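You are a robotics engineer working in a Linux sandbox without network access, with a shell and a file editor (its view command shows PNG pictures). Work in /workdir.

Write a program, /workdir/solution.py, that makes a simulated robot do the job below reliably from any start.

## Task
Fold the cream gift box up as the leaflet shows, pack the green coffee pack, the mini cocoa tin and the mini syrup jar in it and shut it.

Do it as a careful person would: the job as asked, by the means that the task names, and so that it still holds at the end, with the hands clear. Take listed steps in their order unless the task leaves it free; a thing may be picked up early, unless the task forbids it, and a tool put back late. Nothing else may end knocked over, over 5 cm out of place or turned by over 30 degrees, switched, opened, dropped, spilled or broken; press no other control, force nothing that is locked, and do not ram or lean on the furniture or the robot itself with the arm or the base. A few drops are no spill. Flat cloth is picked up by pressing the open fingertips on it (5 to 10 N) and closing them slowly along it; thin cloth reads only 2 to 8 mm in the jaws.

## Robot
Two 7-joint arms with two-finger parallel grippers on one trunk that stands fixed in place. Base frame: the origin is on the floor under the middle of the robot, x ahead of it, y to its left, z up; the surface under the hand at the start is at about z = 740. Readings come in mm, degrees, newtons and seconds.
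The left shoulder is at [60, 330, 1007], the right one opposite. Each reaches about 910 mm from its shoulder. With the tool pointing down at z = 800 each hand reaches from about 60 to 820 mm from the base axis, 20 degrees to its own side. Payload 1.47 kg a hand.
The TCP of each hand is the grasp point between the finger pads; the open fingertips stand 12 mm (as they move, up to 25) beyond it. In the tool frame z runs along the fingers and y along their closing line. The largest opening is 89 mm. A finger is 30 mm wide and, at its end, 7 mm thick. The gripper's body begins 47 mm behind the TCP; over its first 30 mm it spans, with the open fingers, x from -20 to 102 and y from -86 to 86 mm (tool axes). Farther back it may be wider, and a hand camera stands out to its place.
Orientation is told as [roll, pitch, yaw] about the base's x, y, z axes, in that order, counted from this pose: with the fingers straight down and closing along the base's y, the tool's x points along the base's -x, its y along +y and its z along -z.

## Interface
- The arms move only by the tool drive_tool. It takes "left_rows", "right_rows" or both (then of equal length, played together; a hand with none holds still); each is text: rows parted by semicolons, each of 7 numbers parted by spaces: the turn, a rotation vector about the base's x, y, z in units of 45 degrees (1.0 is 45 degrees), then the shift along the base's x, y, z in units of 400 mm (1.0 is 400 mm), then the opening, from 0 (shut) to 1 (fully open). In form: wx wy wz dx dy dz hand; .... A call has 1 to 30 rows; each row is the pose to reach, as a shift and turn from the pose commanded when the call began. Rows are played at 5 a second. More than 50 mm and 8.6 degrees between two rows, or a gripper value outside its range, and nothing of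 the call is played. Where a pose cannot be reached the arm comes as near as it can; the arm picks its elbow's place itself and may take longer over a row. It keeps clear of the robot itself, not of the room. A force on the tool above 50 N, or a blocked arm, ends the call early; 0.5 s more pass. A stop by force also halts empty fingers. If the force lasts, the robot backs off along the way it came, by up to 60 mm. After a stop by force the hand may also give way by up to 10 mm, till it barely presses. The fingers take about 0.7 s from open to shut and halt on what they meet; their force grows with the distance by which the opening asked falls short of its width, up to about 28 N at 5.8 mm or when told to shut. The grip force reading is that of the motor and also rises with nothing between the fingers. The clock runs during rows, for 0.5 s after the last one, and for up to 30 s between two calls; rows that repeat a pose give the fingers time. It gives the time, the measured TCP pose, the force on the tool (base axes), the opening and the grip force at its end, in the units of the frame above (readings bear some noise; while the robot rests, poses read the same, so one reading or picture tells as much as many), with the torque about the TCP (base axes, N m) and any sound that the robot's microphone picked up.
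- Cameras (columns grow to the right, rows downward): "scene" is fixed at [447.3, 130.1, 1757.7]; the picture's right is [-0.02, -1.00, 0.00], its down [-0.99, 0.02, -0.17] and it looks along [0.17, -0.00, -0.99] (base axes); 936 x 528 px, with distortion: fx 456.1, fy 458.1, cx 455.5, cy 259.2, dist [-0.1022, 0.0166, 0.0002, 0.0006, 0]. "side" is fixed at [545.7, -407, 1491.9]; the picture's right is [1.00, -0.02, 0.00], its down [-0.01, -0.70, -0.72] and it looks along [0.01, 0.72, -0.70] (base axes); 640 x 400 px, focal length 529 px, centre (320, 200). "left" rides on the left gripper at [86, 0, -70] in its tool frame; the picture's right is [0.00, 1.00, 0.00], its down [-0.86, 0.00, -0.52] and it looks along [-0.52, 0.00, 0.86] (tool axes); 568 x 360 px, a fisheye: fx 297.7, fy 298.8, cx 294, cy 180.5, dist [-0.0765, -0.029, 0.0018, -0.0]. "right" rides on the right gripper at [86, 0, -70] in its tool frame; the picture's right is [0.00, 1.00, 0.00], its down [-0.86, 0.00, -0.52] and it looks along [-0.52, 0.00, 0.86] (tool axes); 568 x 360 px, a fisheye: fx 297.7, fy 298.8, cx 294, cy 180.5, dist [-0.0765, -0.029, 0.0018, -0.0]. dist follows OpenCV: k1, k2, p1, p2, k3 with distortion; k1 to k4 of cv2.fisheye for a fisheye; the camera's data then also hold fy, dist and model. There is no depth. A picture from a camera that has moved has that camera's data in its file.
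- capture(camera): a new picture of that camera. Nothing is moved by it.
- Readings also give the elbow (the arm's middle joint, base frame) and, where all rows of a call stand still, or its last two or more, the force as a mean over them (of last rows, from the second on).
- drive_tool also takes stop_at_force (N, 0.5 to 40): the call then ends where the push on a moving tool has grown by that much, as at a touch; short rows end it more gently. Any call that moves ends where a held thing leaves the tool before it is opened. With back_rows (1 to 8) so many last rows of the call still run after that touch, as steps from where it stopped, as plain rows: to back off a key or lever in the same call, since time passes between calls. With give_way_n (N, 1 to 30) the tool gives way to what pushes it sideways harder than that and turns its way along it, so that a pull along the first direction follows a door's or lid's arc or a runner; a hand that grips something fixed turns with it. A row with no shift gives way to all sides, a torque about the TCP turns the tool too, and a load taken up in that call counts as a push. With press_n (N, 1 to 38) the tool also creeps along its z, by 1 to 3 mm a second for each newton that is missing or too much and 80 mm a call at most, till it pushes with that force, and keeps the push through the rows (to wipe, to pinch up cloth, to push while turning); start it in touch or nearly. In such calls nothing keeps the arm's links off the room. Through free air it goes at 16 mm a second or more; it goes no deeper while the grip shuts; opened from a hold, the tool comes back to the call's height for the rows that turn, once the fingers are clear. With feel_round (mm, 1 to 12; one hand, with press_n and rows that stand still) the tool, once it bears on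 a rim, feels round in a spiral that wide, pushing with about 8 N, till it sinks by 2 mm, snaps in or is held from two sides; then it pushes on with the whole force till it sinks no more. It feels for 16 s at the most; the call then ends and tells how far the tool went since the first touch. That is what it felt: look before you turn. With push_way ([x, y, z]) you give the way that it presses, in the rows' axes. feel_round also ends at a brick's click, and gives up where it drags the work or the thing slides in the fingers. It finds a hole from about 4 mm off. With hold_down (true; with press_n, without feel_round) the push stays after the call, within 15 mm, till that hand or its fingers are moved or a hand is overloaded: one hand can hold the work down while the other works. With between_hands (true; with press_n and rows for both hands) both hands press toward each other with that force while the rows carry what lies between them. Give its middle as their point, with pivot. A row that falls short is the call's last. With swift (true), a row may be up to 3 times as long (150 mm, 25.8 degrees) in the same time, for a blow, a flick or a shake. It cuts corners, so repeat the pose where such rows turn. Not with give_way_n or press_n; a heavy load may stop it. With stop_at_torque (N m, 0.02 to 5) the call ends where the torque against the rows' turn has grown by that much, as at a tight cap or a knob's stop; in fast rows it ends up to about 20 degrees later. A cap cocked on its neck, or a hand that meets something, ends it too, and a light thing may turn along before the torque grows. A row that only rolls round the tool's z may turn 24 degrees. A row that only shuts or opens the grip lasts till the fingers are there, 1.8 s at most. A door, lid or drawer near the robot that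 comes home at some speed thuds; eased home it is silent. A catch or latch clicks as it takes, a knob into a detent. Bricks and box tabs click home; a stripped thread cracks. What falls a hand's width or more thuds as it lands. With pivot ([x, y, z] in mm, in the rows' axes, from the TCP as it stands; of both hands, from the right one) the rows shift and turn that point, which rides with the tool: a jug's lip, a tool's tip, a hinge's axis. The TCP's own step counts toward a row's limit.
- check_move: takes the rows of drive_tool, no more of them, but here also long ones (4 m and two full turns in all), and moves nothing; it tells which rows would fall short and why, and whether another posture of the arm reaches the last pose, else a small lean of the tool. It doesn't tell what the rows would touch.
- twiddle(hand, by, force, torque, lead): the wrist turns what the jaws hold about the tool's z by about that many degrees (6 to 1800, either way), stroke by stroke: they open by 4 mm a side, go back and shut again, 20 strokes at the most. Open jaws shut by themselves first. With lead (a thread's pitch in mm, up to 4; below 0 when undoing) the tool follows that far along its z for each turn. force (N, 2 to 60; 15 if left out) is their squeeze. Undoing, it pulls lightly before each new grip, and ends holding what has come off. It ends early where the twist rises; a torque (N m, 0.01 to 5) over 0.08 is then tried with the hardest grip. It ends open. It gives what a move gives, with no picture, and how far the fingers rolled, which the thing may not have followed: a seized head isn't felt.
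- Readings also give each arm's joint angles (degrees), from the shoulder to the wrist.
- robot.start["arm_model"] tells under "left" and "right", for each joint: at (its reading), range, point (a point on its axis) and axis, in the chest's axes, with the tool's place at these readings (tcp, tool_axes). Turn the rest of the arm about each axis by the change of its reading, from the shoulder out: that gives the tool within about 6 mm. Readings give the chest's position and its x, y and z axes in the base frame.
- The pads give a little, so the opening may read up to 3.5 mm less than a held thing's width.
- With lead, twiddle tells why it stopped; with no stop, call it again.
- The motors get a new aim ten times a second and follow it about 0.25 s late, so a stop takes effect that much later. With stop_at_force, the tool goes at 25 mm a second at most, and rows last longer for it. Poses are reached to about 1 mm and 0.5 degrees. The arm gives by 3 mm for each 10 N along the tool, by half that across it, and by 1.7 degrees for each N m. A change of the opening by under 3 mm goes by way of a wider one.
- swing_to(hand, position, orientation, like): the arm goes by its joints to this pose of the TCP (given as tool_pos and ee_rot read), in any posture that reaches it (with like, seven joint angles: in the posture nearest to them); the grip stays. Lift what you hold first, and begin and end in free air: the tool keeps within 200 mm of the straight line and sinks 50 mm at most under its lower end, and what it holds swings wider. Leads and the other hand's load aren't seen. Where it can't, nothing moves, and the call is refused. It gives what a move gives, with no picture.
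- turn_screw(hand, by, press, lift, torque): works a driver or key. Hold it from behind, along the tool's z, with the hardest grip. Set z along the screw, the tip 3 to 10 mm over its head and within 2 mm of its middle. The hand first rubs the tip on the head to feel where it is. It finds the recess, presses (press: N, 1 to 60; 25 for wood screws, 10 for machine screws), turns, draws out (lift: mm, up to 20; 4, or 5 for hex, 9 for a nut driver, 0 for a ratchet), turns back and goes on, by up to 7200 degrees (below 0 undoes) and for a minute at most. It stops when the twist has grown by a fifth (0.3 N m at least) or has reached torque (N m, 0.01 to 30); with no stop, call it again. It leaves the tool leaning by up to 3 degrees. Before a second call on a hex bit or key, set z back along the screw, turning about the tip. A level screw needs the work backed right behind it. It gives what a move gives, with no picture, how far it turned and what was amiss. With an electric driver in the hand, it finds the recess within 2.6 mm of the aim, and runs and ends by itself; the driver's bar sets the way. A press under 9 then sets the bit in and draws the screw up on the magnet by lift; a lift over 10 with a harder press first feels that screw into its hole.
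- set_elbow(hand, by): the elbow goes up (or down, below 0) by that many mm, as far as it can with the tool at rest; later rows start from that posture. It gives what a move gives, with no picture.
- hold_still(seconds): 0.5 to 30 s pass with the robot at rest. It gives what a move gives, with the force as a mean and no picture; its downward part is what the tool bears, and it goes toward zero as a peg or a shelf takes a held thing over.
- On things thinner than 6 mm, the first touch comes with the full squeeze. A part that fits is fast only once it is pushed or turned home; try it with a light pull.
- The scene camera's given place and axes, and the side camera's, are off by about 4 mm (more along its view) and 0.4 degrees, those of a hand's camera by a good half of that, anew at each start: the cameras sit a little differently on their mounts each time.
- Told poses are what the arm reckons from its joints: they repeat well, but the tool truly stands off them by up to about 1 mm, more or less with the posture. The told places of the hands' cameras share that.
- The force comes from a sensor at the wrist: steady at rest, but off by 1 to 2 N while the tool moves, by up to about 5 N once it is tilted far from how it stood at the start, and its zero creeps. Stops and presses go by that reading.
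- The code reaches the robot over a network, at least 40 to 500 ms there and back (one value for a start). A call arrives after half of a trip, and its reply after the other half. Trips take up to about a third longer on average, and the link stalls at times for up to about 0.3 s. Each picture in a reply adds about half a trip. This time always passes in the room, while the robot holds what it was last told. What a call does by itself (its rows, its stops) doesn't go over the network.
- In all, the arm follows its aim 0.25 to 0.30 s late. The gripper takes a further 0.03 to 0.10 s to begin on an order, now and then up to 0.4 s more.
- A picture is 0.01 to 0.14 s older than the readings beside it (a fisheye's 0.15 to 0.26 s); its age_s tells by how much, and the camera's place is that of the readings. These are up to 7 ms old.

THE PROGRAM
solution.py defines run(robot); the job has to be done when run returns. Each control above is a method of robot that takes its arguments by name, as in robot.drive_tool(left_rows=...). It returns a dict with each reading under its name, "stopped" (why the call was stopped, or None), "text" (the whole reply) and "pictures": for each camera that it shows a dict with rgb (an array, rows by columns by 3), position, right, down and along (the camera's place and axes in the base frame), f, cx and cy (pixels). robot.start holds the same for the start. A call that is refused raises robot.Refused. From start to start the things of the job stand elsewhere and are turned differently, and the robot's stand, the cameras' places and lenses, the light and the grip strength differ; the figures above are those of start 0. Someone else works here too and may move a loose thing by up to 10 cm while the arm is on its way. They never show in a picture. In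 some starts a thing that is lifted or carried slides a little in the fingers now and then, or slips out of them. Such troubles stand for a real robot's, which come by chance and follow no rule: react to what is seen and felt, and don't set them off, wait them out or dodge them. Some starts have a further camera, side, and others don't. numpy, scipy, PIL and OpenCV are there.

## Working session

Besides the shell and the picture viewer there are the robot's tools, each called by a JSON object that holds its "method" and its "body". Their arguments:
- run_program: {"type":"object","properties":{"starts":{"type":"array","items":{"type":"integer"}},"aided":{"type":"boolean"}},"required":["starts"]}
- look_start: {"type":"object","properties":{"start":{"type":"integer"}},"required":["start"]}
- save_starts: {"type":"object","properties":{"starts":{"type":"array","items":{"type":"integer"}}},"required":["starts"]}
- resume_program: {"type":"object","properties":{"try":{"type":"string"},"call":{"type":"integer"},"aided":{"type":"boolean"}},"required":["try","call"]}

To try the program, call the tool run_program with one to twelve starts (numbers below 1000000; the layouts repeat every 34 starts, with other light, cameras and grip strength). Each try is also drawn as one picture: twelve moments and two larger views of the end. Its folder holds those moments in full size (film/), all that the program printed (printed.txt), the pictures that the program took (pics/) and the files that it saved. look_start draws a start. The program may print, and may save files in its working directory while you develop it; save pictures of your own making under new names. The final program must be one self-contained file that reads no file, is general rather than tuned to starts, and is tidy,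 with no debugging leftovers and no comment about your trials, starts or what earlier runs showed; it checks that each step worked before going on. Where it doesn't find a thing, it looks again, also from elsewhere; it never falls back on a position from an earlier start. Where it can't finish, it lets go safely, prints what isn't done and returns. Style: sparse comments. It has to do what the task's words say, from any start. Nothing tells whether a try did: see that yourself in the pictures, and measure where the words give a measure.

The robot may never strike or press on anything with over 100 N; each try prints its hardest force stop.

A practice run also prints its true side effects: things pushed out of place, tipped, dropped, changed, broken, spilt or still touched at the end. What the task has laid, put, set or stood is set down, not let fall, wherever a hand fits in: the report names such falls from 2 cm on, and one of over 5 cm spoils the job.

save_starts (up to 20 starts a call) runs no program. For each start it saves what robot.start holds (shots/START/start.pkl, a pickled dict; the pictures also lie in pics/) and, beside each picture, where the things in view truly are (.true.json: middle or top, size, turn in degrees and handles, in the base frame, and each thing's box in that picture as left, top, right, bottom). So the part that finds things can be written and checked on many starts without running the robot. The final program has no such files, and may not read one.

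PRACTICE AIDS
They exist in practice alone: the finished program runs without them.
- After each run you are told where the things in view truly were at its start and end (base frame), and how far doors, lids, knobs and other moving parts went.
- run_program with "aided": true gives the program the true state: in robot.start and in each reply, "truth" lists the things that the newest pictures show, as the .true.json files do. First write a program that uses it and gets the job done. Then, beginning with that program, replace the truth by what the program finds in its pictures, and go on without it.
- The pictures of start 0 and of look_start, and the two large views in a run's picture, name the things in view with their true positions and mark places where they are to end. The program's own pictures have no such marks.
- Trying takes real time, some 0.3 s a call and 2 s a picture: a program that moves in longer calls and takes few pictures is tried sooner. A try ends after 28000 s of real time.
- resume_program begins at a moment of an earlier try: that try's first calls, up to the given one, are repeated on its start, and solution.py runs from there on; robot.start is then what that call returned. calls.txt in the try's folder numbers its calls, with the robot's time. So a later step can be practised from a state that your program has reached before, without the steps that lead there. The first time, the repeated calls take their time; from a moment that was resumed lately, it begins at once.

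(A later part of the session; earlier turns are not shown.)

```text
truly, at the end (base frame, mm): cream gift box middle [463.0, -32.0, 741.0], turned -89.0 degrees; green coffee pack middle [466.0, 18.0, 759.0], turned 92.0 degrees; cream gift box inside top [467.0, -32.0, 743.0], turned -89.0 degrees; mini cocoa tin middle [486.0, -39.0, 761.0], turned -152.0 degrees; mini syrup jar middle [449.0, -79.0, 763.0], turned -55.0 degrees; cream gift box left wall top middle [461.0, 58.0, 793.0], turned to 88.4 degrees (shut 90.0, open 0.0); cream gift box left front ear middle [429.0, 57.0, 768.0], turned to 89.4 degrees (shut 90.0, open 0.0); cream gift box right wall top middle [465.0, -123.0, 793.0], turned to 89.9 degrees (shut 90.0, open 0.0); cream gift box left outer wall middle [461.0, 61.0, 767.0], turned to 89.4 degrees (shut 90.0, open 0.0); cream gift box left lid wing middle [461.0, 50.0, 774.0], turned to 89.4 degrees (shut 90.0, open 0.0); cream gift box right front ear middle [433.0, -123.0, 768.0], turned to 89.4 degrees (shut 90.0, open 0.0); cream gift box left inner wall middle [462.0, 54.0, 768.0], turned to 90.8 degrees (shut 90.0, open 0.0); cream gift box right outer wall middle [465.0, -126.0, 767.0], turned to 89.4 degrees (shut 90.0, open 0.0); cream gift box left back ear middle [490.0, 58.0, 765.0], turned to 89.4 degrees (shut 90.0, open 0.0); cream gift box right lid wing middle [464.0, -114.0, 774.0], turned to 90.1 degrees (shut 90.0, open 0.0); cream gift box right inner wall middle [465.0, -119.0, 768.0], turned to 89.3 degrees (shut 90.0, open 0.0)
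truly, parts that move: cream gift box right outer wall turns from 90 (shut) to 0 (open) degrees: -0 at the start, -0 to 90.5 on the way, 89.4 at the end; cream gift box right back ear turns from 90 (shut) to 0 (open) degrees: 0 at the start, -0.7 to 149.6 on the way, 89.4 at the end; cream gift box right wall top turns from 90 (shut) to 0 (open) degrees: -0 at the start, -0 to 92.8 on the way, 89.9 at the end; cream gift box back wall turns from 90 (shut) to 0 (open) degrees: -0 at the start, -0 to 139.8 on the way, 91.5 at the end; cream gift box right front ear turns from 90 (shut) to 0 (open) degrees: -0 at the start, -0 to 158.1 on the way, 89.4 at the end; cream gift box right inner wall turns from 90 (shut) to 0 (open) degrees: 0 at the start, 0 to 108.3 on the way, 89.3 at the end; cream gift box front wall turns from 90 (shut) to 0 (open) degrees: 0 at the start, 0 to 92.8 on the way, 83.5 at the end; cream gift box right lid wing turns from 90 (shut) to 0 (open) degrees: 0 at the start, -1.3 to 172 on the way, 90.1 at the end

start 333: the program ran to its end; ended at 767 s after 369 calls; force stops 0; side effects: none; picture: runs/072_start333/film.png
truly, at the start (base frame, mm): cream gift box middle [516.0, 137.0, 741.0], turned -85.0 degrees; green coffee pack middle [639.0, 342.0, 756.0], turned 77.0 degrees; cream gift box inside top [520.0, 137.0, 743.0], turned -85.0 degrees; mini cocoa tin middle [556.0, 439.0, 758.0], turned -43.0 degrees; mini syrup jar middle [475.0, 391.0, 760.0], turned 164.0 degrees; cream gift box right front ear middle [451.0, 19.0, 741.0], turned to -0.0 degrees (shut 90.0, open 0.0); cream gift box right outer wall middle [527.0, 18.0, 741.0], turned to -0.0 degrees (shut 90.0, open 0.0); cream gift box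 right wall top middle [529.0, -10.0, 741.0], turned to -0.0 degrees (shut 90.0, open 0.0); cream gift box right inner wall middle [532.0, -38.0, 741.0], turned to 0.0 degrees (shut 90.0, open 0.0); cream gift box front wall middle [440.0, 130.0, 741.0], turned to 0.0 degrees (shut 90.0, open 0.0); cream gift box right back ear middle [601.0, 32.0, 741.0], turned to 0.0 degrees (shut 90.0, open 0.0); cream gift box back wall middle [593.0, 144.0, 741.0], turned to -0.0 degrees (shut 90.0, open 0.0); cream gift box right lid wing middle [678.0, 50.0, 741.0], turned to 0.0 degrees (shut 90.0, open 0.0); cream gift box left front ear middle [431.0, 242.0, 741.0], turned to -0.0 degrees (shut 90.0, open 0.0); cream gift box left outer wall middle [506.0, 255.0, 741.0], turned to -0.0 degrees (shut 90.0, open 0.0); cream gift box lid middle [668.0, 150.0, 741.0], turned to -0.0 degrees (shut 90.0, open 0.0)
truly, at the end (base frame, mm): cream gift box middle [469.0, 18.0, 741.0], turned -89.0 degrees; green coffee pack middle [479.0, 66.0, 759.0], turned 91.0 degrees; cream gift box inside top [473.0, 18.0, 743.0], turned -89.0 degrees; mini cocoa tin middle [490.0, 12.0, 761.0], turned -78.0 degrees; mini syrup jar middle [454.0, -29.0, 763.0], turned 136.0 degrees; cream gift box left wall top middle [468.0, 108.0, 793.0], turned to 89.9 degrees (shut 90.0, open 0.0); cream gift box left front ear middle [436.0, 108.0, 768.0], turned to 89.4 degrees (shut 90.0, open 0.0); cream gift box left outer wall middle [468.0, 112.0, 767.0], turned to 89.4 degrees (shut 90.0, open 0.0); cream gift box left lid wing middle [467.0, 100.0, 774.0], turned to 90.7 degrees (shut 90.0, open 0.0); cream gift box left inner wall middle [468.0, 105.0, 768.0], turned to 89.3 degrees (shut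 90.0, open 0.0); cream gift box left back ear middle [496.0, 109.0, 765.0], turned to 89.4 degrees (shut 90.0, open 0.0); cream gift box lid middle [469.0, 18.0, 792.0], turned to 89.2 degrees (shut 90.0, open 0.0); cream gift box tuck flap middle [419.0, 17.0, 769.0], turned to 89.8 degrees (shut 90.0, open 0.0); cream gift box front wall middle [414.0, 18.0, 767.0], turned to 84.1 degrees (shut 90.0, open 0.0); cream gift box right wall top middle [470.0, -72.0, 792.0], turned to 92.4 degrees (shut 90.0, open 0.0); cream gift box right front ear middle [438.0, -72.0, 768.0], turned to 89.4 degrees (shut 90.0, open 0.0)
truly, parts that move: cream gift box right front ear turns from 90 (shut) to 0 (open) degrees: -0 at the start, -0 to 152.7 on the way, 89.4 at the end; cream gift box right outer wall turns from 90 (shut) to 0 (open) degrees: -0 at the start, -0 to 90.5 on the way, 89.4 at the end; cream gift box right wall top turns from 90 (shut) to 0 (open) degrees: -0 at the start, -0 to 94.8 on the way, 92.4 at the end; cream gift box right inner wall turns from 90 (shut) to 0 (open) degrees: 0 at the start, 0 to 101.7 on the way, 86.8 at the end; cream gift box front wall turns from 90 (shut) to 0 (open) degrees: 0 at the start, 0 to 91.9 on the way, 84.1 at the end; cream gift box right back ear turns from 90 (shut) to 0 (open) degrees: 0 at the start, -0.7 to 149.4 on the way, 89.4 at the end; cream gift box back wall turns from 90 (shut) to 0 (open) degrees: -0 at the start, -0 to 139.8 on the way, 91.5 at the end; cream gift box right lid wing turns from 90 (shut) to 0 (open) degrees: 0 at the start, -1.3 to 172 on the way, 91 at the end

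start 334: the program ran to its end; ended at 711 s after 374 calls; force stops 0; side effects: none; picture: runs/072_start334/film.png
truly, at the start (base frame, mm): cream gift box middle [604.0, 92.0, 741.0], turned -122.0 degrees; green coffee pack middle [812.0, 324.0, 756.0], turned -80.0 degrees; cream gift box inside top [608.0, 90.0, 743.0], turned -122.0 degrees; mini cocoa tin middle [580.0, 429.0, 758.0], turned -119.0 degrees; mini syrup jar middle [726.0, 373.0, 760.0], turned 131.0 degrees; cream gift box right inner wall middle [511.0, -57.0, 741.0], turned to 0.0 degrees (shut 90.0, open 0.0); cream gift box right wall top middle [526.0, -33.0, 741.0], turned to -0.0 degrees (shut 90.0, open 0.0); cream gift box right front ear middle [481.0, 37.0, 741.0], turned to -0.0 degrees (shut 90.0, open 0.0); cream gift box right outer wall middle [541.0, -9.0, 741.0], turned to -0.0 degrees (shut 90.0, open 0.0); cream gift box right back ear middle [609.0, -43.0, 741.0], turned to 0.0 degrees (shut 90.0, open 0.0); cream gift box front wall middle [539.0, 133.0, 741.0], turned to 0.0 degrees (shut 90.0, open 0.0); cream gift box right lid wing middle [681.0, -75.0, 741.0], turned to 0.0 degrees (shut 90.0, open 0.0); cream gift box back wall middle [670.0, 51.0, 741.0], turned to -0.0 degrees (shut 90.0, open 0.0); cream gift box lid middle [733.0, 11.0, 741.0], turned to -0.0 degrees (shut 90.0, open 0.0); cream gift box left front ear middle [600.0, 227.0, 741.0], turned to -0.0 degrees (shut 90.0, open 0.0); cream gift box left outer wall middle [668.0, 193.0, 741.0], turned to -0.0 degrees (shut 90.0, open 0.0)
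truly, at the end (base frame, mm): cream gift box middle [517.0, 16.0, 741.0], turned -89.0 degrees; green coffee pack middle [519.0, 64.0, 759.0], turned -88.0 degrees; cream gift box inside top [521.0, 16.0, 743.0], turned -89.0 degrees; mini syrup jar middle [505.0, -31.0, 763.0], turned 103.0 degrees; cream gift box left wall top middle [515.0, 106.0, 793.0], turned to 85.1 degrees (shut 90.0, open 0.0); cream gift box left front ear middle [483.0, 105.0, 768.0], turned to 89.4 degrees (shut 90.0, open 0.0); cream gift box left outer wall middle [515.0, 110.0, 767.0], turned to 89.4 degrees (shut 90.0, open 0.0); cream gift box left lid wing middle [515.0, 98.0, 774.0], turned to 88.7 degrees (shut 90.0, open 0.0); cream gift box left inner wall middle [515.0, 102.0, 768.0], turned to 94.0 degrees (shut 90.0, open 0.0); cream gift box left back ear middle [544.0, 107.0, 765.0], turned to 89.4 degrees (shut 90.0, open 0.0); cream gift box front wall middle [463.0, 15.0, 767.0], turned to 83.1 degrees (shut 90.0, open 0.0); cream gift box tuck flap middle [468.0, 15.0, 769.0], turned to 89.6 degrees (shut 90.0, open 0.0); cream gift box lid middle [517.0, 16.0, 792.0], turned to 89.2 degrees (shut 90.0, open 0.0); cream gift box right wall top middle [519.0, -74.0, 793.0], turned to 87.2 degrees (shut 90.0, open 0.0); cream gift box right front ear middle [487.0, -75.0, 768.0], turned to 89.4 degrees (shut 90.0, open 0.0); cream gift box right outer wall middle [520.0, -78.0, 767.0], turned to 89.4 degrees (shut 90.0, open 0.0)
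truly, parts that move: cream gift box right inner wall turns from 90 (shut) to 0 (open) degrees: 0 at the start, 0 to 108.6 on the way, 91.9 at the end; cream gift box right wall top turns from 90 (shut) to 0 (open) degrees: -0 at the start, -0 to 89.6 on the way, 87.2 at the end; cream gift box right front ear turns from 90 (shut) to 0 (open) degrees: -0 at the start, -0 to 151 on the way, 89.4 at the end; cream gift box right outer wall turns from 90 (shut) to 0 (open) degrees: -0 at the start, -0 to 90.5 on the way, 89.4 at the end; cream gift box right back ear turns from 90 (shut) to 0 (open) degrees: 0 at the start, -0.7 to 148.8 on the way, 89.4 at the end; cream gift box front wall turns from 90 (shut) to 0 (open) degrees: 0 at the start, 0 to 91.8 on the way, 83.1 at the end; cream gift box right lid wing turns from 90 (shut) to 0 (open) degrees: 0 at the start, -1.2 to 172 on the way, 89.6 at the end; cream gift box back wall turns from 90 (shut) to 0 (open) degrees: -0 at the start, -0 to 139.7 on the way, 91.5 at the end

start 336: the program ran to its end; ended at 668 s after 367 calls; force stops 0; side effects: none; picture: runs/072_start336/film.png
truly, at the start (base frame, mm): cream gift box middle [513.0, 142.0, 741.0], turned -94.0 degrees; green coffee pack middle [565.0, 435.0, 756.0], turned 156.0 degrees; cream gift box inside top [517.0, 142.0, 743.0], turned -94.0 degrees; mini cocoa tin middle [701.0, 529.0, 758.0], turned -76.0 degrees; mini syrup jar middle [433.0, 445.0, 760.0], turned 11.0 degrees; cream gift box right front ear middle [429.0, 36.0, 741.0], turned to -0.0 degrees (shut 90.0, open 0.0); cream gift box right outer wall middle [504.0, 23.0, 741.0], turned to -0.0 degrees (shut 90.0, open 0.0); cream gift box front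 wall middle [437.0, 148.0, 741.0], turned to 0.0 degrees (shut 90.0, open 0.0); cream gift box right wall top middle [502.0, -5.0, 741.0], turned to -0.0 degrees (shut 90.0, open 0.0); cream gift box right inner wall middle [500.0, -33.0, 741.0], turned to 0.0 degrees (shut 90.0, open 0.0); cream gift box right back ear middle [580.0, 25.0, 741.0], turned to 0.0 degrees (shut 90.0, open 0.0); cream gift box back wall middle [590.0, 136.0, 741.0], turned to -0.0 degrees (shut 90.0, open 0.0); cream gift box left front ear middle [446.0, 260.0, 741.0], turned to -0.0 degrees (shut 90.0, open 0.0); cream gift box left outer wall middle [522.0, 261.0, 741.0], turned to -0.0 degrees (shut 90.0, open 0.0); cream gift box right lid wing middle [659.0, 31.0, 741.0], turned to 0.0 degrees (shut 90.0, open 0.0); cream gift box lid middle [665.0, 131.0, 741.0], turned to -0.0 degrees (shut 90.0, open 0.0)
truly, at the end (base frame, mm): cream gift box middle [474.0, 49.0, 741.0], turned -87.0 degrees; green coffee pack middle [473.0, 97.0, 759.0], turned 93.0 degrees; cream gift box inside top [478.0, 49.0, 743.0], turned -87.0 degrees; mini cocoa tin middle [497.0, 45.0, 761.0], turned -143.0 degrees; mini syrup jar middle [461.0, 1.0, 763.0], turned -17.0 degrees; cream gift box left wall top middle [469.0, 139.0, 793.0], turned to 89.3 degrees (shut 90.0, open 0.0); cream gift box left front ear middle [437.0, 138.0, 768.0], turned to 89.4 degrees (shut 90.0, open 0.0); cream gift box left outer wall middle [469.0, 143.0, 767.0], turned to 89.4 degrees (shut 90.0, open 0.0); cream gift box left lid wing middle [469.0, 131.0, 774.0], turned to 89.2 degrees (shut 90.0, open 0.0); cream gift box left inner wall middle [469.0, 136.0, 768.0], turned to 89.9 degrees (shut 90.0, open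 0.0); cream gift box left back ear middle [497.0, 141.0, 765.0], turned to 89.4 degrees (shut 90.0, open 0.0); cream gift box lid middle [474.0, 49.0, 792.0], turned to 89.1 degrees (shut 90.0, open 0.0); cream gift box tuck flap middle [424.0, 46.0, 769.0], turned to 89.8 degrees (shut 90.0, open 0.0); cream gift box front wall middle [419.0, 46.0, 767.0], turned to 83.7 degrees (shut 90.0, open 0.0); cream gift box back wall middle [524.0, 52.0, 767.0], turned to 91.5 degrees (shut 90.0, open 0.0); cream gift box right wall top middle [478.0, -41.0, 792.0], turned to 90.8 degrees (shut 90.0, open 0.0)
truly, parts that move: cream gift box right front ear turns from 90 (shut) to 0 (open) degrees: -0 at the start, -0 to 151.8 on the way, 89.4 at the end; cream gift box right outer wall turns from 90 (shut) to 0 (open) degrees: -0 at the start, -0 to 90.5 on the way, 89.4 at the end; cream gift box front wall turns from 90 (shut) to 0 (open) degrees: 0 at the start, 0 to 91.7 on the way, 83.7 at the end; cream gift box right wall top turns from 90 (shut) to 0 (open) degrees: -0 at the start, -0 to 93.5 on the way, 90.8 at the end; cream gift box right inner wall turns from 90 (shut) to 0 (open) degrees: 0 at the start, 0 to 106.4 on the way, 88.4 at the end; cream gift box right back ear turns from 90 (shut) to 0 (open) degrees: 0 at the start, -0.7 to 147.3 on the way, 89.4 at the end; cream gift box back wall turns from 90 (shut) to 0 (open) degrees: -0 at the start, -0 to 139.7 on the way, 91.5 at the end; cream gift box left front ear turns from 90 (shut) to 0 (open) degrees: -0 at the start, -0 to 150.6 on the way, 89.4 at the end

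start 339: the program ran to its end; ended at 623 s after 388 calls; force stops 0; side effects: none; picture: runs/072_start339/film.png
truly, at the start (base frame, mm): cream gift box middle [498.0, 186.0, 741.0], turned -111.0 degrees; green coffee pack middle [671.0, 327.0, 756.0], turned 98.0 degrees; cream gift box inside top [502.0, 185.0, 743.0], turned -111.0 degrees; mini cocoa tin middle [624.0, 494.0, 758.0], turned 156.0 degrees; mini syrup jar middle [764.0, 429.0, 760.0], turned -93.0 degrees; cream gift box right outer wall middle [455.0, 76.0, 741.0], turned to -0.0 degrees (shut 90.0, open 0.0); cream gift box right wall top middle [444.0, 49.0, 741.0], turned to -0.0 degrees (shut 90.0, open 0.0); cream gift box right inner wall middle [434.0, 23.0, 741.0], turned to 0.0 degrees (shut 90.0, open 0.0); cream gift box right back ear middle [528.0, 54.0, 741.0], turned to 0.0 degrees (shut 90.0, open 0.0); cream gift box right front ear middle [387.0, 110.0, 741.0], turned to -0.0 degrees (shut 90.0, open 0.0); cream gift box back wall middle [570.0, 158.0, 741.0], turned to -0.0 degrees (shut 90.0, open 0.0); cream gift box right lid wing middle [604.0, 37.0, 741.0], turned to 0.0 degrees (shut 90.0, open 0.0); cream gift box front wall middle [427.0, 214.0, 741.0], turned to 0.0 degrees (shut 90.0, open 0.0); cream gift box left front ear middle [469.0, 318.0, 741.0], turned to -0.0 degrees (shut 90.0, open 0.0); cream gift box lid middle [640.0, 131.0, 741.0], turned to -0.0 degrees (shut 90.0, open 0.0); cream gift box left inner wall middle [563.0, 350.0, 741.0], turned to 0.0 degrees (shut 90.0, open 0.0)
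truly, at the end (base frame, mm): cream gift box middle [469.0, 20.0, 741.0], turned -88.0 degrees; green coffee pack middle [473.0, 70.0, 759.0], turned 94.0 degrees; cream gift box inside top [473.0, 20.0, 743.0], turned -88.0 degrees; mini cocoa tin middle [493.0, 12.0, 761.0], turned 67.0 degrees; mini syrup jar middle [456.0, -27.0, 763.0], turned -123.0 degrees; cream gift box left wall top middle [466.0, 110.0, 793.0], turned to 89.2 degrees (shut 90.0, open 0.0); cream gift box left front ear middle [435.0, 109.0, 768.0], turned to 89.4 degrees (shut 90.0, open 0.0); cream gift box left outer wall middle [466.0, 114.0, 767.0], turned to 89.4 degrees (shut 90.0, open 0.0); cream gift box left lid wing middle [466.0, 102.0, 774.0], turned to 88.8 degrees (shut 90.0, open 0.0); cream gift box left inner wall middle [467.0, 106.0, 768.0], turned to 90.0 degrees (shut 90.0, open 0.0); cream gift box left back ear middle [495.0, 111.0, 765.0], turned to 89.4 degrees (shut 90.0, open 0.0); cream gift box lid middle [469.0, 20.0, 792.0], turned to 88.6 degrees (shut 90.0, open 0.0); cream gift box tuck flap middle [420.0, 19.0, 770.0], turned to 90.2 degrees (shut 90.0, open 0.0); cream gift box front wall middle [415.0, 19.0, 767.0], turned to 83.9 degrees (shut 90.0, open 0.0); cream gift box right wall top middle [471.0, -70.0, 792.0], turned to 91.3 degrees (shut 90.0, open 0.0); cream gift box right front ear middle [439.0, -71.0, 768.0], turned to 89.4 degrees (shut 90.0, open 0.0)
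truly, parts that move: cream gift box right outer wall turns from 90 (shut) to 0 (open) degrees: -0 at the start, -0 to 90.5 on the way, 89.4 at the end; cream gift box right wall top turns from 90 (shut) to 0 (open) degrees: -0 at the start, -0 to 93.4 on the way, 91.3 at the end; cream gift box right inner wall turns from 90 (shut) to 0 (open) degrees: 0 at the start, 0 to 107.2 on the way, 87.9 at the end; cream gift box right back ear turns from 90 (shut) to 0 (open) degrees: 0 at the start, -0.8 to 150.9 on the way, 89.4 at the end; cream gift box right front ear turns from 90 (shut) to 0 (open) degrees: -0 at the start, -0 to 154.6 on the way, 89.4 at the end; cream gift box back wall turns from 90 (shut) to 0 (open) degrees: -0 at the start, -0 to 139.8 on the way, 91.5 at the end; cream gift box right lid wing turns from 90 (shut) to 0 (open) degrees: 0 at the start, -1.3 to 172 on the way, 89.1 at the end; cream gift box front wall turns from 90 (shut) to 0 (open) degrees: 0 at the start, 0 to 91.8 on the way, 83.9 at the end

start 342: the program ran to its end; ended at 689 s after 420 calls; force stops 0; side effects: none; picture: runs/072_start342/film.png
truly, at the start (base frame, mm): cream gift box middle [682.0, 93.0, 741.0], turned 100.0 degrees; green coffee pack middle [768.0, 401.0, 756.0], turned -52.0 degrees; cream gift box inside top [678.0, 92.0, 743.0], turned 100.0 degrees; mini cocoa tin middle [674.0, 330.0, 758.0], turned 148.0 degrees; mini syrup jar middle [594.0, 329.0, 760.0], turned 14.0 degrees; cream gift box tuck flap middle [461.0, 56.0, 741.0], turned to -0.0 degrees (shut 90.0, open 0.0); cream gift box left lid wing middle [548.0, -32.0, 741.0], turned to 0.0 degrees (shut 90.0, open 0.0); cream gift box lid middle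 [532.0, 67.0, 741.0], turned to -0.0 degrees (shut 90.0, open 0.0); cream gift box right lid wing middle [514.0, 166.0, 741.0], turned to 0.0 degrees (shut 90.0, open 0.0); cream gift box right back ear middle [589.0, 191.0, 741.0], turned to 0.0 degrees (shut 90.0, open 0.0); cream gift box left back ear middle [626.0, -31.0, 741.0], turned to 0.0 degrees (shut 90.0, open 0.0); cream gift box right inner wall middle [653.0, 266.0, 741.0], turned to 0.0 degrees (shut 90.0, open 0.0); cream gift box back wall middle [606.0, 80.0, 741.0], turned to -0.0 degrees (shut 90.0, open 0.0); cream gift box right wall top middle [657.0, 238.0, 741.0], turned to -0.0 degrees (shut 90.0, open 0.0); cream gift box right outer wall middle [662.0, 210.0, 741.0], turned to -0.0 degrees (shut 90.0, open 0.0); cream gift box left outer wall middle [702.0, -25.0, 741.0], turned to -0.0 degrees (shut 90.0, open 0.0)
truly, at the end (base frame, mm): cream gift box middle [475.0, -35.0, 741.0], turned -88.0 degrees; green coffee pack middle [479.0, 14.0, 759.0], turned -88.0 degrees; cream gift box inside top [479.0, -35.0, 743.0], turned -88.0 degrees; mini cocoa tin middle [501.0, -42.0, 761.0], turned 121.0 degrees; mini syrup jar middle [466.0, -82.0, 763.0], turned -14.0 degrees; cream gift box left wall top middle [472.0, 55.0, 793.0], turned to 88.8 degrees (shut 90.0, open 0.0); cream gift box left front ear middle [440.0, 54.0, 768.0], turned to 89.4 degrees (shut 90.0, open 0.0); cream gift box right wall top middle [478.0, -125.0, 792.0], turned to 90.6 degrees (shut 90.0, open 0.0); cream gift box left outer wall middle [472.0, 58.0, 767.0], turned to 89.4 degrees (shut 90.0, open 0.0); cream gift box right front ear middle [446.0, -126.0, 768.0], turned to 89.4 degrees (shut 90.0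, open 0.0); cream gift box left lid wing middle [472.0, 47.0, 773.0], turned to 89.0 degrees (shut 90.0, open 0.0); cream gift box left inner wall middle [472.0, 51.0, 768.0], turned to 90.4 degrees (shut 90.0, open 0.0); cream gift box right outer wall middle [478.0, -129.0, 767.0], turned to 89.4 degrees (shut 90.0, open 0.0); cream gift box right lid wing middle [478.0, -117.0, 773.0], turned to 88.8 degrees (shut 90.0, open 0.0); cream gift box left back ear middle [501.0, 56.0, 765.0], turned to 89.4 degrees (shut 90.0, open 0.0); cream gift box right inner wall middle [478.0, -121.0, 768.0], turned to 88.6 degrees (shut 90.0, open 0.0)
truly, parts that move: cream gift box tuck flap turns from 90 (shut) to 0 (open) degrees: -0 at the start, -3.6 to 106.4 on the way, 89.5 at the end; cream gift box left lid wing turns from 90 (shut) to 0 (open) degrees: 0 at the start, 0 to 172 on the way, 89 at the end; cream gift box lid turns from 90 (shut) to 0 (open) degrees: -0 at the start, -0.1 to 89.5 on the way, 89.5 at the end; cream gift box right lid wing turns from 90 (shut) to 0 (open) degrees: 0 at the start, -1.3 to 172 on the way, 88.8 at the end; cream gift box right back ear turns from 90 (shut) to 0 (open) degrees: 0 at the start, -0.8 to 149.4 on the way, 89.4 at the end; cream gift box left back ear turns from 90 (shut) to 0 (open) degrees: 0 at the start, -5.3 to 151.9 on the way, 89.4 at the end; cream gift box right inner wall turns from 90 (shut) to 0 (open) degrees: 0 at the start, 0 to 109.2 on the way, 88.6 at the end; cream gift box back wall turns from 90 (shut) to 0 (open) degrees: -0 at the start, -0.1 to 139.8 on the way, 91.5 at the end

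start 310: the program ran to its end; ended at 666 s after 399 calls; force stops 0; side effects: none; picture: runs/072_start310/film.png
truly, at the start (base frame, mm): cream gift box middle [466.0, 243.0, 741.0], turned -81.0 degrees; green coffee pack middle [565.0, 427.0, 756.0], turned 144.0 degrees; cream gift box inside top [470.0, 244.0, 743.0], turned -81.0 degrees; mini cocoa tin middle [595.0, 542.0, 758.0], turned 55.0 degrees; mini syrup jar middle [480.0, 497.0, 760.0], turned -165.0 degrees; cream gift box right inner wall middle [494.0, 69.0, 741.0], turned to 0.0 degrees (shut 90.0, open 0.0); cream gift box right wall top middle [490.0, 97.0, 741.0], turned to -0.0 degrees (shut 90.0, open 0.0); cream gift box right outer wall middle [485.0, 126.0, 741.0], turned to -0.0 degrees (shut 90.0, open 0.0); cream gift box right front ear middle [409.0, 120.0, 741.0], turned to -0.0 degrees (shut 90.0, open 0.0); cream gift box right back ear middle [559.0, 144.0, 741.0], turned to 0.0 degrees (shut 90.0, open 0.0); cream gift box front wall middle [390.0, 231.0, 741.0], turned to 0.0 degrees (shut 90.0, open 0.0); cream gift box right lid wing middle [633.0, 168.0, 741.0], turned to 0.0 degrees (shut 90.0, open 0.0); cream gift box back wall middle [542.0, 255.0, 741.0], turned to -0.0 degrees (shut 90.0, open 0.0); cream gift box left inner wall middle [438.0, 417.0, 741.0], turned to 0.0 degrees (shut 90.0, open 0.0); cream gift box left wall top middle [443.0, 389.0, 741.0], turned to -0.0 degrees (shut 90.0, open 0.0); cream gift box left outer wall middle [447.0, 361.0, 741.0], turned to -0.0 degrees (shut 90.0, open 0.0)
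truly, at the end (base frame, mm): cream gift box middle [471.0, 52.0, 741.0], turned -88.0 degrees; green coffee pack middle [472.0, 101.0, 759.0], turned 92.0 degrees; cream gift box inside top [475.0, 52.0, 743.0], turned -88.0 degrees; mini cocoa tin middle [493.0, 45.0, 761.0], turned -6.0 degrees; mini syrup jar middle [458.0, 3.0, 763.0], turned 168.0 degrees; cream gift box left wall top middle [468.0, 142.0, 792.0], turned to 90.8 degrees (shut 90.0, open 0.0); cream gift box left front ear middle [436.0, 141.0, 768.0], turned to 89.4 degrees (shut 90.0, open 0.0); cream gift box left outer wall middle [468.0, 145.0, 767.0], turned to 89.4 degrees (shut 90.0, open 0.0); cream gift box left lid wing middle [468.0, 134.0, 774.0], turned to 89.4 degrees (shut 90.0, open 0.0); cream gift box left inner wall middle [468.0, 138.0, 768.0], turned to 88.4 degrees (shut 90.0, open 0.0); cream gift box left back ear middle [496.0, 143.0, 765.0], turned to 89.4 degrees (shut 90.0, open 0.0); cream gift box lid middle [471.0, 52.0, 792.0], turned to 89.0 degrees (shut 90.0, open 0.0); cream gift box tuck flap middle [421.0, 50.0, 770.0], turned to 89.9 degrees (shut 90.0, open 0.0); cream gift box front wall middle [416.0, 50.0, 767.0], turned to 84.0 degrees (shut 90.0, open 0.0); cream gift box back wall middle [521.0, 53.0, 767.0], turned to 91.5 degrees (shut 90.0, open 0.0); cream gift box right wall top middle [473.0, -39.0, 792.0], turned to 92.4 degrees (shut 90.0, open 0.0)
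truly, parts that move: cream gift box right inner wall turns from 90 (shut) to 0 (open) degrees: 0 at the start, 0 to 106.8 on the way, 86.8 at the end; cream gift box right wall top turns from 90 (shut) to 0 (open) degrees: -0 at the start, -0 to 94.7 on the way, 92.4 at the end; cream gift box right outer wall turns from 90 (shut) to 0 (open) degrees: -0 at the start, -0 to 90.5 on the way, 89.4 at the end; cream gift box right front ear turns from 90 (shut) to 0 (open) degrees: -0 at the start, -0 to 151.3 on the way, 89.4 at the end; cream gift box right back ear turns from 90 (shut) to 0 (open) degrees: 0 at the start, -0.6 to 147.8 on the way, 89.4 at the end; cream gift box front wall turns from 90 (shut) to 0 (open) degrees: 0 at the start, 0 to 92.2 on the way, 84 at the end; cream gift box right lid wing turns from 90 (shut) to 0 (open) degrees: 0 at the start, -1.3 to 172 on the way, 89 at the end; cream gift box back wall turns from 90 (shut) to 0 (open) degrees: -0 at the start, -0 to 140.4 on the way, 91.5 at the end
```

```bash
cd /workdir; grep -n "== pack the coffee" runs/072_start329/log.txt; sed -n '/== pack the coffee/,$p' runs/072_start329/log.txt | sed 's/F[=~].*box/box/' | cut -c1-190 | head -90
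```

```text
100:== pack the coffee pack c217 t412 F=85 B=85 Lfe=89 Lbe=89 Lo=89 Lt=92 Li=87 Rfe~89 Rbe~89 Ro~89 Rt=92 Ri~87 box[472, -36, 741] 0 t0
118:== pack the coffee pack c256 t475 F~85 B~85 Lfe=89 Lbe=89 Lo=89 Lt=92 Li=87 Rfe=89 Rbe~89 Ro=89 Rt=92 Ri=87 box[472, -36, 741] 0 t0
== pack the coffee pack c217 t412 box[472, -36, 741] 0 t0
spot coffee pack [742.  361.4] 160 0.96 c218 t412 box[472, -36, 741] 0 t0
plan 0 least 50 swing L c218 t412 F[-0.2 -0.5 -1.1] gap27.6/0.1 box[472, -36, 741] 0 t0
   swing left [  12.   48.  -25.   58.   14.   75. -118.] [  10.   48.  -22.   57.   12.   75. -118.] 418.6
spot coffee pack [744.8 361.3] 158 0.46 c222 t420 box[472, -36, 741] 0 t0
take coffee pack L c225 t427 F[-0.5  0.1  1.1] gap73.8/21.5 box[472, -36, 741] 0 t0
down at 0.0 L c238 t444 F[-1.5  0.2  1.1] gap73.8/20.9 box[472, -36, 741] 0 t0
plan 1 least 38 L c241 t447 F[-1.  -0.1 -0.7] gap81.9/0.1 box[472, -36, 741] 0 t0
spot coffee pack [470.5 223.2] 168 0.89 c243 t450 box[472, -36, 741] 0 t0
plan 1 least 39 L c243 t450 F[-1.  -0.3 -1.2] gap87.1/0.1 box[472, -36, 741] 0 t0
spot coffee pack [469.1 223.7] 170 0.77 c245 t455 box[472, -36, 741] 0 t0
take coffee pack L c248 t462 F[-1.   0.6 -1. ] gap41.6/21.6 box[472, -36, 741] 0 t0
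locate [470.5 -36.3] 0.5 share 0.57/0.57 c251 t464 box[472, -36, 741] 0 t0
   ! call 252 stopped in row 12 (left hand): the held thing left the tool; the commanded pose is now the {}
resync 217.6 L c252 t468 F[-1.7 -1.5 -1.1] gap0.0/17.5 box[472, -36, 741] 0 t0
Trouble in the step "pack the coffee pack": the coffee pack slipped out of the fingers
plan 0 least 35 swing L c253 t470 F[-0.9 -0.6 -1.2] gap0.0/17.9 box[472, -36, 741] 0 t0
   swing left [ -46.  -55.   35.  141.   28.   89. -115.] [ -41.  -52.   33.  141.   26.   86. -111.] 473.9
== pack the coffee pack c256 t475 box[472, -36, 741] 0 t0
spot coffee pack [451.1 155.2] 105 0.98 c257 t475 box[472, -36, 741] 0 t0
plan 0 least 58 swing L c257 t475 F[-0.9  0.  -0.7] gap39.9/0.1 box[472, -36, 741] 0 t0
   swing left [  9.   0.  22. 108. -11.  83. -42.] [  7.   0.  24. 108. -11.  83. -42.] 480.0
spot coffee pack [452.  155.8] 105 0.74 c261 t481 box[472, -36, 741] 0 t0
take coffee pack L c264 t488 F[-1.1  0.  -0.9] gap41.3/21.7 box[472, -36, 741] 0 t0
locate [470.7 -37.4] 0.5 share 0.85/0.80 c267 t490 box[472, -36, 741] 0 t0
down at -2.0 L c281 t510 F[-1.9  0.7  3.8] gap41.3/21.2 box[472, -36, 741] 0 t0
== pack the cocoa tin c283 t514 box[472, -36, 741] 0 t0
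spot cocoa tin [593.5 287.6] 12 0.92 c284 t514 box[472, -36, 741] 0 t0
plan 0 least 38 swing L c284 t514 F[-0.7 -0.6 -0.8] gap49.7/0.3 box[472, -36, 741] 0 t0
   swing left [  -1.    1.    9.  113.  -13.   54. -135.] [  -9.    1.   17.  112.  -12.   54. -135.] 517.5
spot cocoa tin [594.  286.9] -1 1.00 c288 t519 box[472, -36, 741] 0 t0
take cocoa tin L c291 t526 F[-0.8 -0.9 -0.9] gap43.8/21.9 box[472, -36, 741] 0 t0
locate [471.1 -35.4] 0.1 share 0.59/0.62 c294 t529 box[472, -36, 741] 0 t0
   ! call 295 stopped in row 11 (left hand): the held thing left the tool; the commanded pose is now the {}
resync 30.1 L c295 t533 F[-1.2 -1.4 -1. ] gap0.0/17.9 box[472, -36, 741] 0 t0
Trouble in the step "pack the cocoa tin": the cocoa tin slipped out of the fingers
plan 0 least 53 L c296 t535 F[-0.7 -0.5 -1. ] gap0.0/18.2 box[472, -36, 741] 0 t0
== pack the cocoa tin c297 t539 box[472, -36, 741] 0 t0
spot cocoa tin [469.7  85.5] 12 0.71 c298 t539 box[472, -36, 741] 0 t0
plan 0 least 42 L c298 t539 F[-0.9  0.4 -0.8] gap40.2/0.0 box[472, -36, 741] 0 t0
spot cocoa tin [469.5  85.2] 3 0.74 c300 t542 box[472, -36, 741] 0 t0
   ! call 302 stopped in row 4 (left hand): the force on the tool changed by as much as was asked; the c {}
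resync 32.3 L c302 t546 F[-0.9 -0.2 -0.6] gap64.0/0.2 box[471, -32, 741] 1 t0
Trouble in the step "pack the cocoa tin": a move was stopped: stopped in row 4 (left hand): the force on the tool changed by as much as was asked; the commanded pose now lies on the row's li
plan 0 least 52 L c303 t548 F[-0.2 -0.4 -1. ] gap64.0/0.0 box[471, -32, 741] 1 t0
== pack the cocoa tin c304 t551 box[471, -32, 741] 1 t0
spot cocoa tin [469.8  85.3] 12 0.59 c305 t551 box[471, -32, 741] 1 t0
plan 0 least 42 L c305 t551 F[-1.   0.2 -1.1] gap40.2/0.0 box[471, -32, 741] 1 t0
spot cocoa tin [469.2  85. ] 2 0.65 c307 t554 box[471, -32, 741] 1 t0
   ! call 309 stopped in row 4 (left hand): the force on the tool changed by as much as was asked; the c {}
resync 27.7 L c309 t558 F[-0.6 -0.4 -1. ] gap63.7/0.1 box[470, -29, 741] 2 t0
Trouble in the step "pack the cocoa tin": a move was stopped: stopped in row 4 (left hand): the force on the tool changed by as much as was asked; the commanded pose now lies on the row's li
plan 0 least 55 L c310 t560 F[-0.5 -0.7 -1.1] gap63.7/0.1 box[470, -29, 741] 2 t0
== pack the cocoa tin c311 t563 box[470, -29, 741] 2 t0
spot cocoa tin [469.5  87.4] 6 0.59 c312 t563 box[470, -29, 741] 2 t0
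plan 0 least 43 L c312 t563 F[-0.6  0.1 -1. ] gap39.5/0.1 box[470, -29, 741] 2 t0
spot cocoa tin [468.7  86.9] 3 0.60 c314 t567 box[470, -29, 741] 2 t0
   ! call 316 stopped in row 4 (left hand): the force on the tool changed by as much as was asked; the c {}
resync 27.2 L c316 t571 F[-0.6 -0.4 -1.2] gap64.4/0.0 box[469, -26, 741] 3 t0
Trouble in the step "pack the cocoa tin": a move was stopped: stopped in row 4 (left hand): the force on the tool changed by as much as was asked; the commanded pose now lies on the row's li
plan 0 least 50 L c317 t573 F[-0.6 -0.5 -1.1] gap64.4/0.1 box[469, -26, 741] 3 t0
Not done: pack the cocoa tin, pack the syrup jar, bend the tuck flap, fold the right wing, fold the left wing, shut the lid
```

```bash
cd /workdir; sed -n '/== pack the syrup/,$p' runs/072_start325/log.txt | sed 's/F[=~].*R[oi][=~][0-9]*//' | cut -c1-190 | head -90; cat dev/closing.py
```

```text
== pack the syrup jar c285 t460  box[481, 57, 741] 0 t0
spot syrup jar [538.2 445.6] 35 0.83 c286 t460  box[481, 57, 741] 0 t0
plan 0 least 30 L c286 t460 F[0.3 0.4 0.3] gap50.8/0.1  box[481, 57, 741] 0 t0
spot syrup jar [537. 446.] -18 0.55 c288 t464  box[481, 57, 741] 0 t0
take syrup jar L c291 t469 F[0.5 0.  0.5] gap39.6/27.7  box[481, 57, 741] 0 t0
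locate [482.9  58.3] 0.6 share 0.46/0.44 c294 t472  box[481, 57, 741] 0 t0
down at -2.0 L c308 t488 F[-0.8  1.6  4.1] gap39.6/27.6  box[481, 57, 741] 0 t0
== bend the tuck flap c310 t491  box[481, 57, 741] 0 t0
locate [481.2  57.8] -0.2 share 0.85/0.85 c312 t491  box[481, 57, 741] 0 t0
plan 0 least 24 L c312 t491 F[ 0.6 -0.2  0.1] gap47.6/0.0  box[481, 57, 741] 0 t0
take side wall L c315 t498 F[0.4 0.1 0.3] gap9.7/27.6  box[481, 58, 741] 0 t0
plan 0 least 34 R c316 t498 F[0.5 0.3 0.3] gap40.0/0.1  box[481, 57, 741] 0 t0
take tuck flap R c319 t507 F[-0.3 -0.3  0.3] gap2.8/24.6  box[481, 57, 741] 0 t0
== fold the right wing c324 t518  box[483, 57, 741] 0 t0
locate [483.2  58.3] -0.1 share 0.57/0.57 c326 t518  box[483, 57, 741] 0 t0
plan 0 least 28 L c326 t518 F[0.4 0.2 0.6] gap23.7/0.1  box[483, 57, 741] 0 t0
take tuck flap L c329 t527 F[ 0.7 -0.1  0.6] gap2.8/25.0  box[484, 57, 742] 0 t0
plan 0 least 36 R c330 t528 F[ 0.4 -0.2  0.4] gap29.9/0.2  box[484, 57, 741] 0 t0
wing R c332 t538 F[-3.8 -2.5  1.3] gap0.0/22.6  Rw=172 box[484, 58, 742] 1 t0
plan 0 least 39 swing L c336 t544 F[0.6 0.1 0.1] gap23.9/0.1  Rw=90 box[485, 58, 741] 0 t0
   swing left [ 29. -44. -16. 143. -11.  80. -71.] [ 28. -44. -16. 143. -11.  80. -71.] 547.1
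plan 0 least 43 L c339 t548 F[0.7 0.8 0.1] gap40.0/0.1  Rw=90 box[485, 58, 741] 0 t0
gauge right wing 92 (8/0) c343 t552  Rw=90 box[485, 58, 741] 0 t0
== fold the left wing c343 t552  Rw=90 box[485, 58, 741] 0 t0
locate [485.1  58. ] 0.3 share 0.95/0.96 c345 t552  Rw=90 box[485, 58, 741] 0 t0
plan 0 least 42 L c345 t552 F[0.5 0.5 0. ] gap88.8/0.1  Rw=90 box[485, 58, 741] 0 t0
plan 2 least 25 swing R c346 t558 F[0.1 0.  0.5] gap0.0/22.4  Rw=90 box[485, 58, 741] 0 t0
   swing right [  89.   -5.  -37.  129.  -75.   43. -167.] [  78.   -5.  -27.  129.  -74.   42. -167.] 564.2
take tuck flap R c351 t569 F[1.3 0.2 0.7] gap0.0/22.8  Rw=89 box[453, 115, 741] 2 t0
Trouble in the step "fold the left wing": the tuck flap is not in the fingers: they read 0.0 mm
plan 0 least 42 swing R c353 t572 F[1.5 0.2 0.6] gap17.9/0.0  Rw=89 box[453, 115, 741] 2 t0
   swing right [ 43. -54. -36. 141. -28.  88. 111.] [ 40. -53. -34. 141. -27.  87. 109.] 579.4
== fold the left wing c356 t580  Rw=89 box[453, 115, 741] 2 t0
locate [444.9 115.7] 2.4 share 0.42/0.42 c358 t580  Rw=89 box[453, 115, 741] 2 t0
plan 2 least 27 swing R c358 t580 F[1.  0.2 0.5] gap40.0/0.0  Rw=89 box[453, 115, 741] 2 t0
   swing right [  83.   -0.  -24.  124.  -69.   46. -166.] [  76.   -0.  -17.  124.  -70.   46. -165.] 588.9
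take tuck flap R c363 t594 F[1.3 0.1 3.4] gap2.8/24.8  Rw=89 box[454, 115, 741] 2 t0
plan 0 least -4 L c364 t595 F[0.5 0.5 0.5] gap40.0/0.1  Rw=89 box[454, 115, 741] 2 t0
Trouble in the step "fold the left wing": the left arm has no room for its next move
plan 0 least 47 swing R c366 t598 F[1.5 0.5 0.7] gap20.7/0.0  Rw=89 box[454, 115, 741] 2 t0
   swing right [ 43. -54. -36. 141. -28.  88. 111.] [ 40. -53. -34. 141. -26.  87. 109.] 605.3
== fold the left wing c369 t606  Rw=89 box[454, 115, 741] 2 t0
locate [447.7 115.7] 2.9 share 0.44/0.44 c371 t606  Rw=89 box[454, 115, 741] 2 t0
plan 2 least 26 swing R c371 t606 F[0.6 0.1 0.9] gap40.0/0.0  Rw=89 box[454, 115, 741] 2 t0
   swing right [  83.   -0.  -25.  124.  -70.   45. -166.] [  76.   -0.  -18.  124.  -69.   45. -167.] 614.8
take tuck flap R c376 t620 F[0.7 0.6 0.6] gap3.2/24.8  Rw=89 box[454, 115, 742] 2 t0
plan 0 least -5 L c377 t621 F[ 0.8 -0.1  0.3] gap40.0/0.0  Rw=89 box[454, 115, 741] 2 t0
Trouble in the step "fold the left wing": the left arm has no room for its next move
plan 0 least 46 swing R c379 t623 F[1.  0.  0.7] gap20.7/0.0  Rw=89 box[454, 115, 741] 2 t0
   swing right [ 43. -54. -36. 141. -28.  88. 111.] [ 40. -53. -34. 141. -26.  87. 109.] 630.7
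== fold the left wing c382 t632  Rw=89 box[454, 115, 741] 2 t0
locate [449.1 115.9] 2.4 share 0.50/0.50 c384 t632  Rw=89 box[454, 115, 741] 2 t0
plan 2 least 26 swing R c384 t632 F[0.3 0.4 0.6] gap40.0/0.1  Rw=89 box[454, 115, 741] 2 t0
   swing right [  84.   -0.  -25.  124.  -69.   45. -166.] [  77.    0.  -18.  124.  -70.   45. -166.] 640.2
take tuck flap R c389 t646 F[1.  0.2 0.6] gap2.8/25.3  Rw=89 box[455, 115, 742] 2 t0
plan 0 least -5 L c390 t646 F[0.9 0.  0.1] gap40.0/0.1  Rw=89 box[455, 115, 741] 2 t0
Trouble in the step "fold the left wing": the left arm has no room for its next move
plan 0 least 46 swing R c392 t649 F[1.3 0.2 0.9] gap20.7/0.0  Rw=89 box[455, 115, 741] 2 t0
   swing right [ 43. -54. -36. 141. -28.  88. 111.] [ 40. -53. -34. 141. -26.  87. 109.] 656.0
Not done: fold the left wing, shut the lid


def lid_frame(box, opening, back=85):
    """x from the hinge along the lid, z out of its inner face."""
    return box.sub([HALF_DEPTH + HEIGHT * cos(back), 0, CARD / 2 + HEIGHT * sin(back)], rot(Y, opening - 180))


def tuck_frame(box, angle):
    return lid_frame(box, 95).sub([LID, 0, 0], rot(Y, -angle))


def bend_tuck(site):
    """Bends the tuck flap just so far that its spring will hold the lid shut."""
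    hold_side(site, 1)
    rig, box = site.rig, site.box

    def at(angle, gap, y=-58):
        return tuck_frame(box, angle).at([24, y, 0], tool(Y, -X), gap)

    start = site.angles.get('tuck', 0)
    rig.enter('right', [at(start, 36, -150), at(start, 36), at(60, 0), at(114, 0)])
    rig.go('right', at(start, 36), step=20, touch=10)
    rig.take('right', 'tuck flap', 1.2, 5)
    rig.go('right', *[at(a, 0) for a in (15, 30, 45, 60, 75, 90, 102, 114, 100, 85, 70, 58) if a > start])
    site.shape({'tuck': 58})
    rig.release('right', 30, 95)
    rig.release('left', 24, 50)


def fold_wing(site, side):
    """Folds a wing flat onto the lid, so that it springs back to square. The other hand holds the lid by its tuck."""
    site.locate()
    rig, h, other = site.rig, HAND[side], HAND[-side]
    lid = lid_frame(site.box, 95)

    def at(angle):
        along, normal = cos(angle) * side * Y + sin(angle) * Z, cos(angle) * Z - sin(angle) * side * Y
        yaw = np.interp(angle, [0, 90, 170], [-15, 0, 25])
        R = tool(-side * Y - np.tan(np.radians(yaw)) * Z - .2 * X, X)
        return lid.at([58, side * WING_HINGE, 0] + 31 * along - (stand_off(R, normal) + CARD / 2) * normal, R, 0)

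    sweep = [at(a) for a in (-25, *range(0, 161, 20), 170, 180)]
    holds = [tuck_frame(site.box, 58).at([9, side * v, 0], tool(-X, -side * Y), 32) for v in (40, 0, -40)]
    rig.go(other, rig.enter(other, *[[backed(hold, 60), hold] for hold in holds]).path[1], step=25, touch=10)
    rig.take(other, 'tuck flap', 1.2, 5)
    rig.move(other, -3 * Z)
    rig.enter(h, [backed(sweep[0], 50)] + sweep)
    rig.go(h, *sweep, step=10, turn=5)
    note(rig, 'wing', h)
    rig.go(h, *sweep[-2:3:-1], step=20)
    rig.go(h, backed(rig.cmd[h], 60), step=25)
    rig.release(other, 24, 60)
    rig.park(other)
    site.look_from(site.box.out([0, 50 * side, 0]), [-X, rot(Z, -35) @ -X], 280)
    site.confirm(h + ' wing', 92, 45)


def lid_path(box, camera, start, back):
    """Poses that take the corner of lid and tuck, swing it down, lead the tuck in and press the lid shut."""
    def slant(opening):
        return np.clip(40, 65 - opening, 97 - opening)

    def at(opening, x, z, gap, finger):
        R = tool([-cos(slant(opening)), 0, sin(slant(opening))], camera)
        lid = lid_frame(box, opening, np.interp(start - opening, [8, 25], [back, 92]))
        return lid.at([x, 10, z], R, gap, tip(gap, 0, finger * np.sign(R[2, 1]) * gap / 2))

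    def corner(opening, bend, wide=0.):
        gap = (27 * sin(bend) + CARD) / cos(slant(opening)) + wide
        return at(opening, LID + 27 * cos(bend) + CARD / 2, 27 * sin(bend), gap, 1)

    take = [backed(corner(start, 56, 16), 55), corner(start, 56, 16), corner(start, 75, 10), corner(start - 2, 90, 4)]
    swing = [corner(opening, np.interp(opening, [45, 80], [120, 100])) for opening in (85, 75, 65, 55, 45) if opening < start - 5]
    lead = [corner(36, 122), corner(29, 122), corner(23, 118), corner(19, 108)]
    return take + swing + lead + [at(opening, LID - 26, -CARD / 2, 60, -1) for opening in (17, 8, -1)]


def backstop(box, back, yaw):
    """The way of the shut left hand to the back wall."""
    R = rot(Z, yaw) @ leaning(1, X, 60, -15)
    stop = box.at([HALF_DEPTH + 33 * cos(back) + 1.6 + stand_off(R, -X), 22, 33], R, 0)
    return [shifted(stop, box.R @ by) for by in ([25, 50, 50], [12, 0, 0], [0, 0, 0])]


def gauge_lid(site):
    """Finds the lid's angle from the whole outline of the box, seen from its right side."""
    site.rig.park('right')
    site.shape({'back': 91, 'lid': 88})
    sides = [site.box.R @ rot(Z, angle) @ -Y for angle in (0, -35, 35)]
    view, _ = site.look_from(site.box.out([0, -110, 0]), sides, 230)
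    site.locate()
    options = [{'lid': lid, 'tuck': 92 if lid > 62 else 56} for lid in range(88, -1, -4)]
    shares = [np.divide(*met([view], card_shape({**site.angles, **option}), site.box)) for option in options]
    site.shape(options[np.argmax(shares - .007 * np.arange(len(options)))])
    note(site.rig, 'lid angle %d %s' % (site.angles['lid'], np.array(shares[:8]) * 100))
    return site.angles['lid']


def shut_lid(site):
    """The right hand takes the corner of lid and tuck between its fingers; the left one backs the box."""
    site.locate(HANDS)
    rig, box, back = site.rig, site.box, site.angles['back']
    start = 180 - back - site.angles.get('lid', 0)
    paths = [lid_path(box, camera, start, back) for camera in (-Y, Y)]
    if start < 27:
        paths = [[backed(path[-3], 50)] + path[-3:] for path in paths]
    plan = rig.enter('right', *paths)
    way = rig.enter('left', *[backstop(box, back, yaw) for yaw in (-25, -10, 0)], beside=plan).path
    rig.go('left', *way[1:], step=20)
    rest = rig.force('right')[2]
    rig.go('right', *plan.path[:-6], step=9, turn=4)
    for pose in plan.path[-6:]:
        rig.go('right', pose, step=6, turn=4)
        note(rig, 'lid', 'right')
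        if rig.force('right')[2] - rest > 12:
            break
    rig.grip('right', 66)
    rig.go('right', backed(rig.cmd['right'], 60), step=12)
    rig.go('left', *way[1::-1], step=20)
    if gauge_lid(site) < 82:
        raise Trouble('the lid did not stay shut')
```

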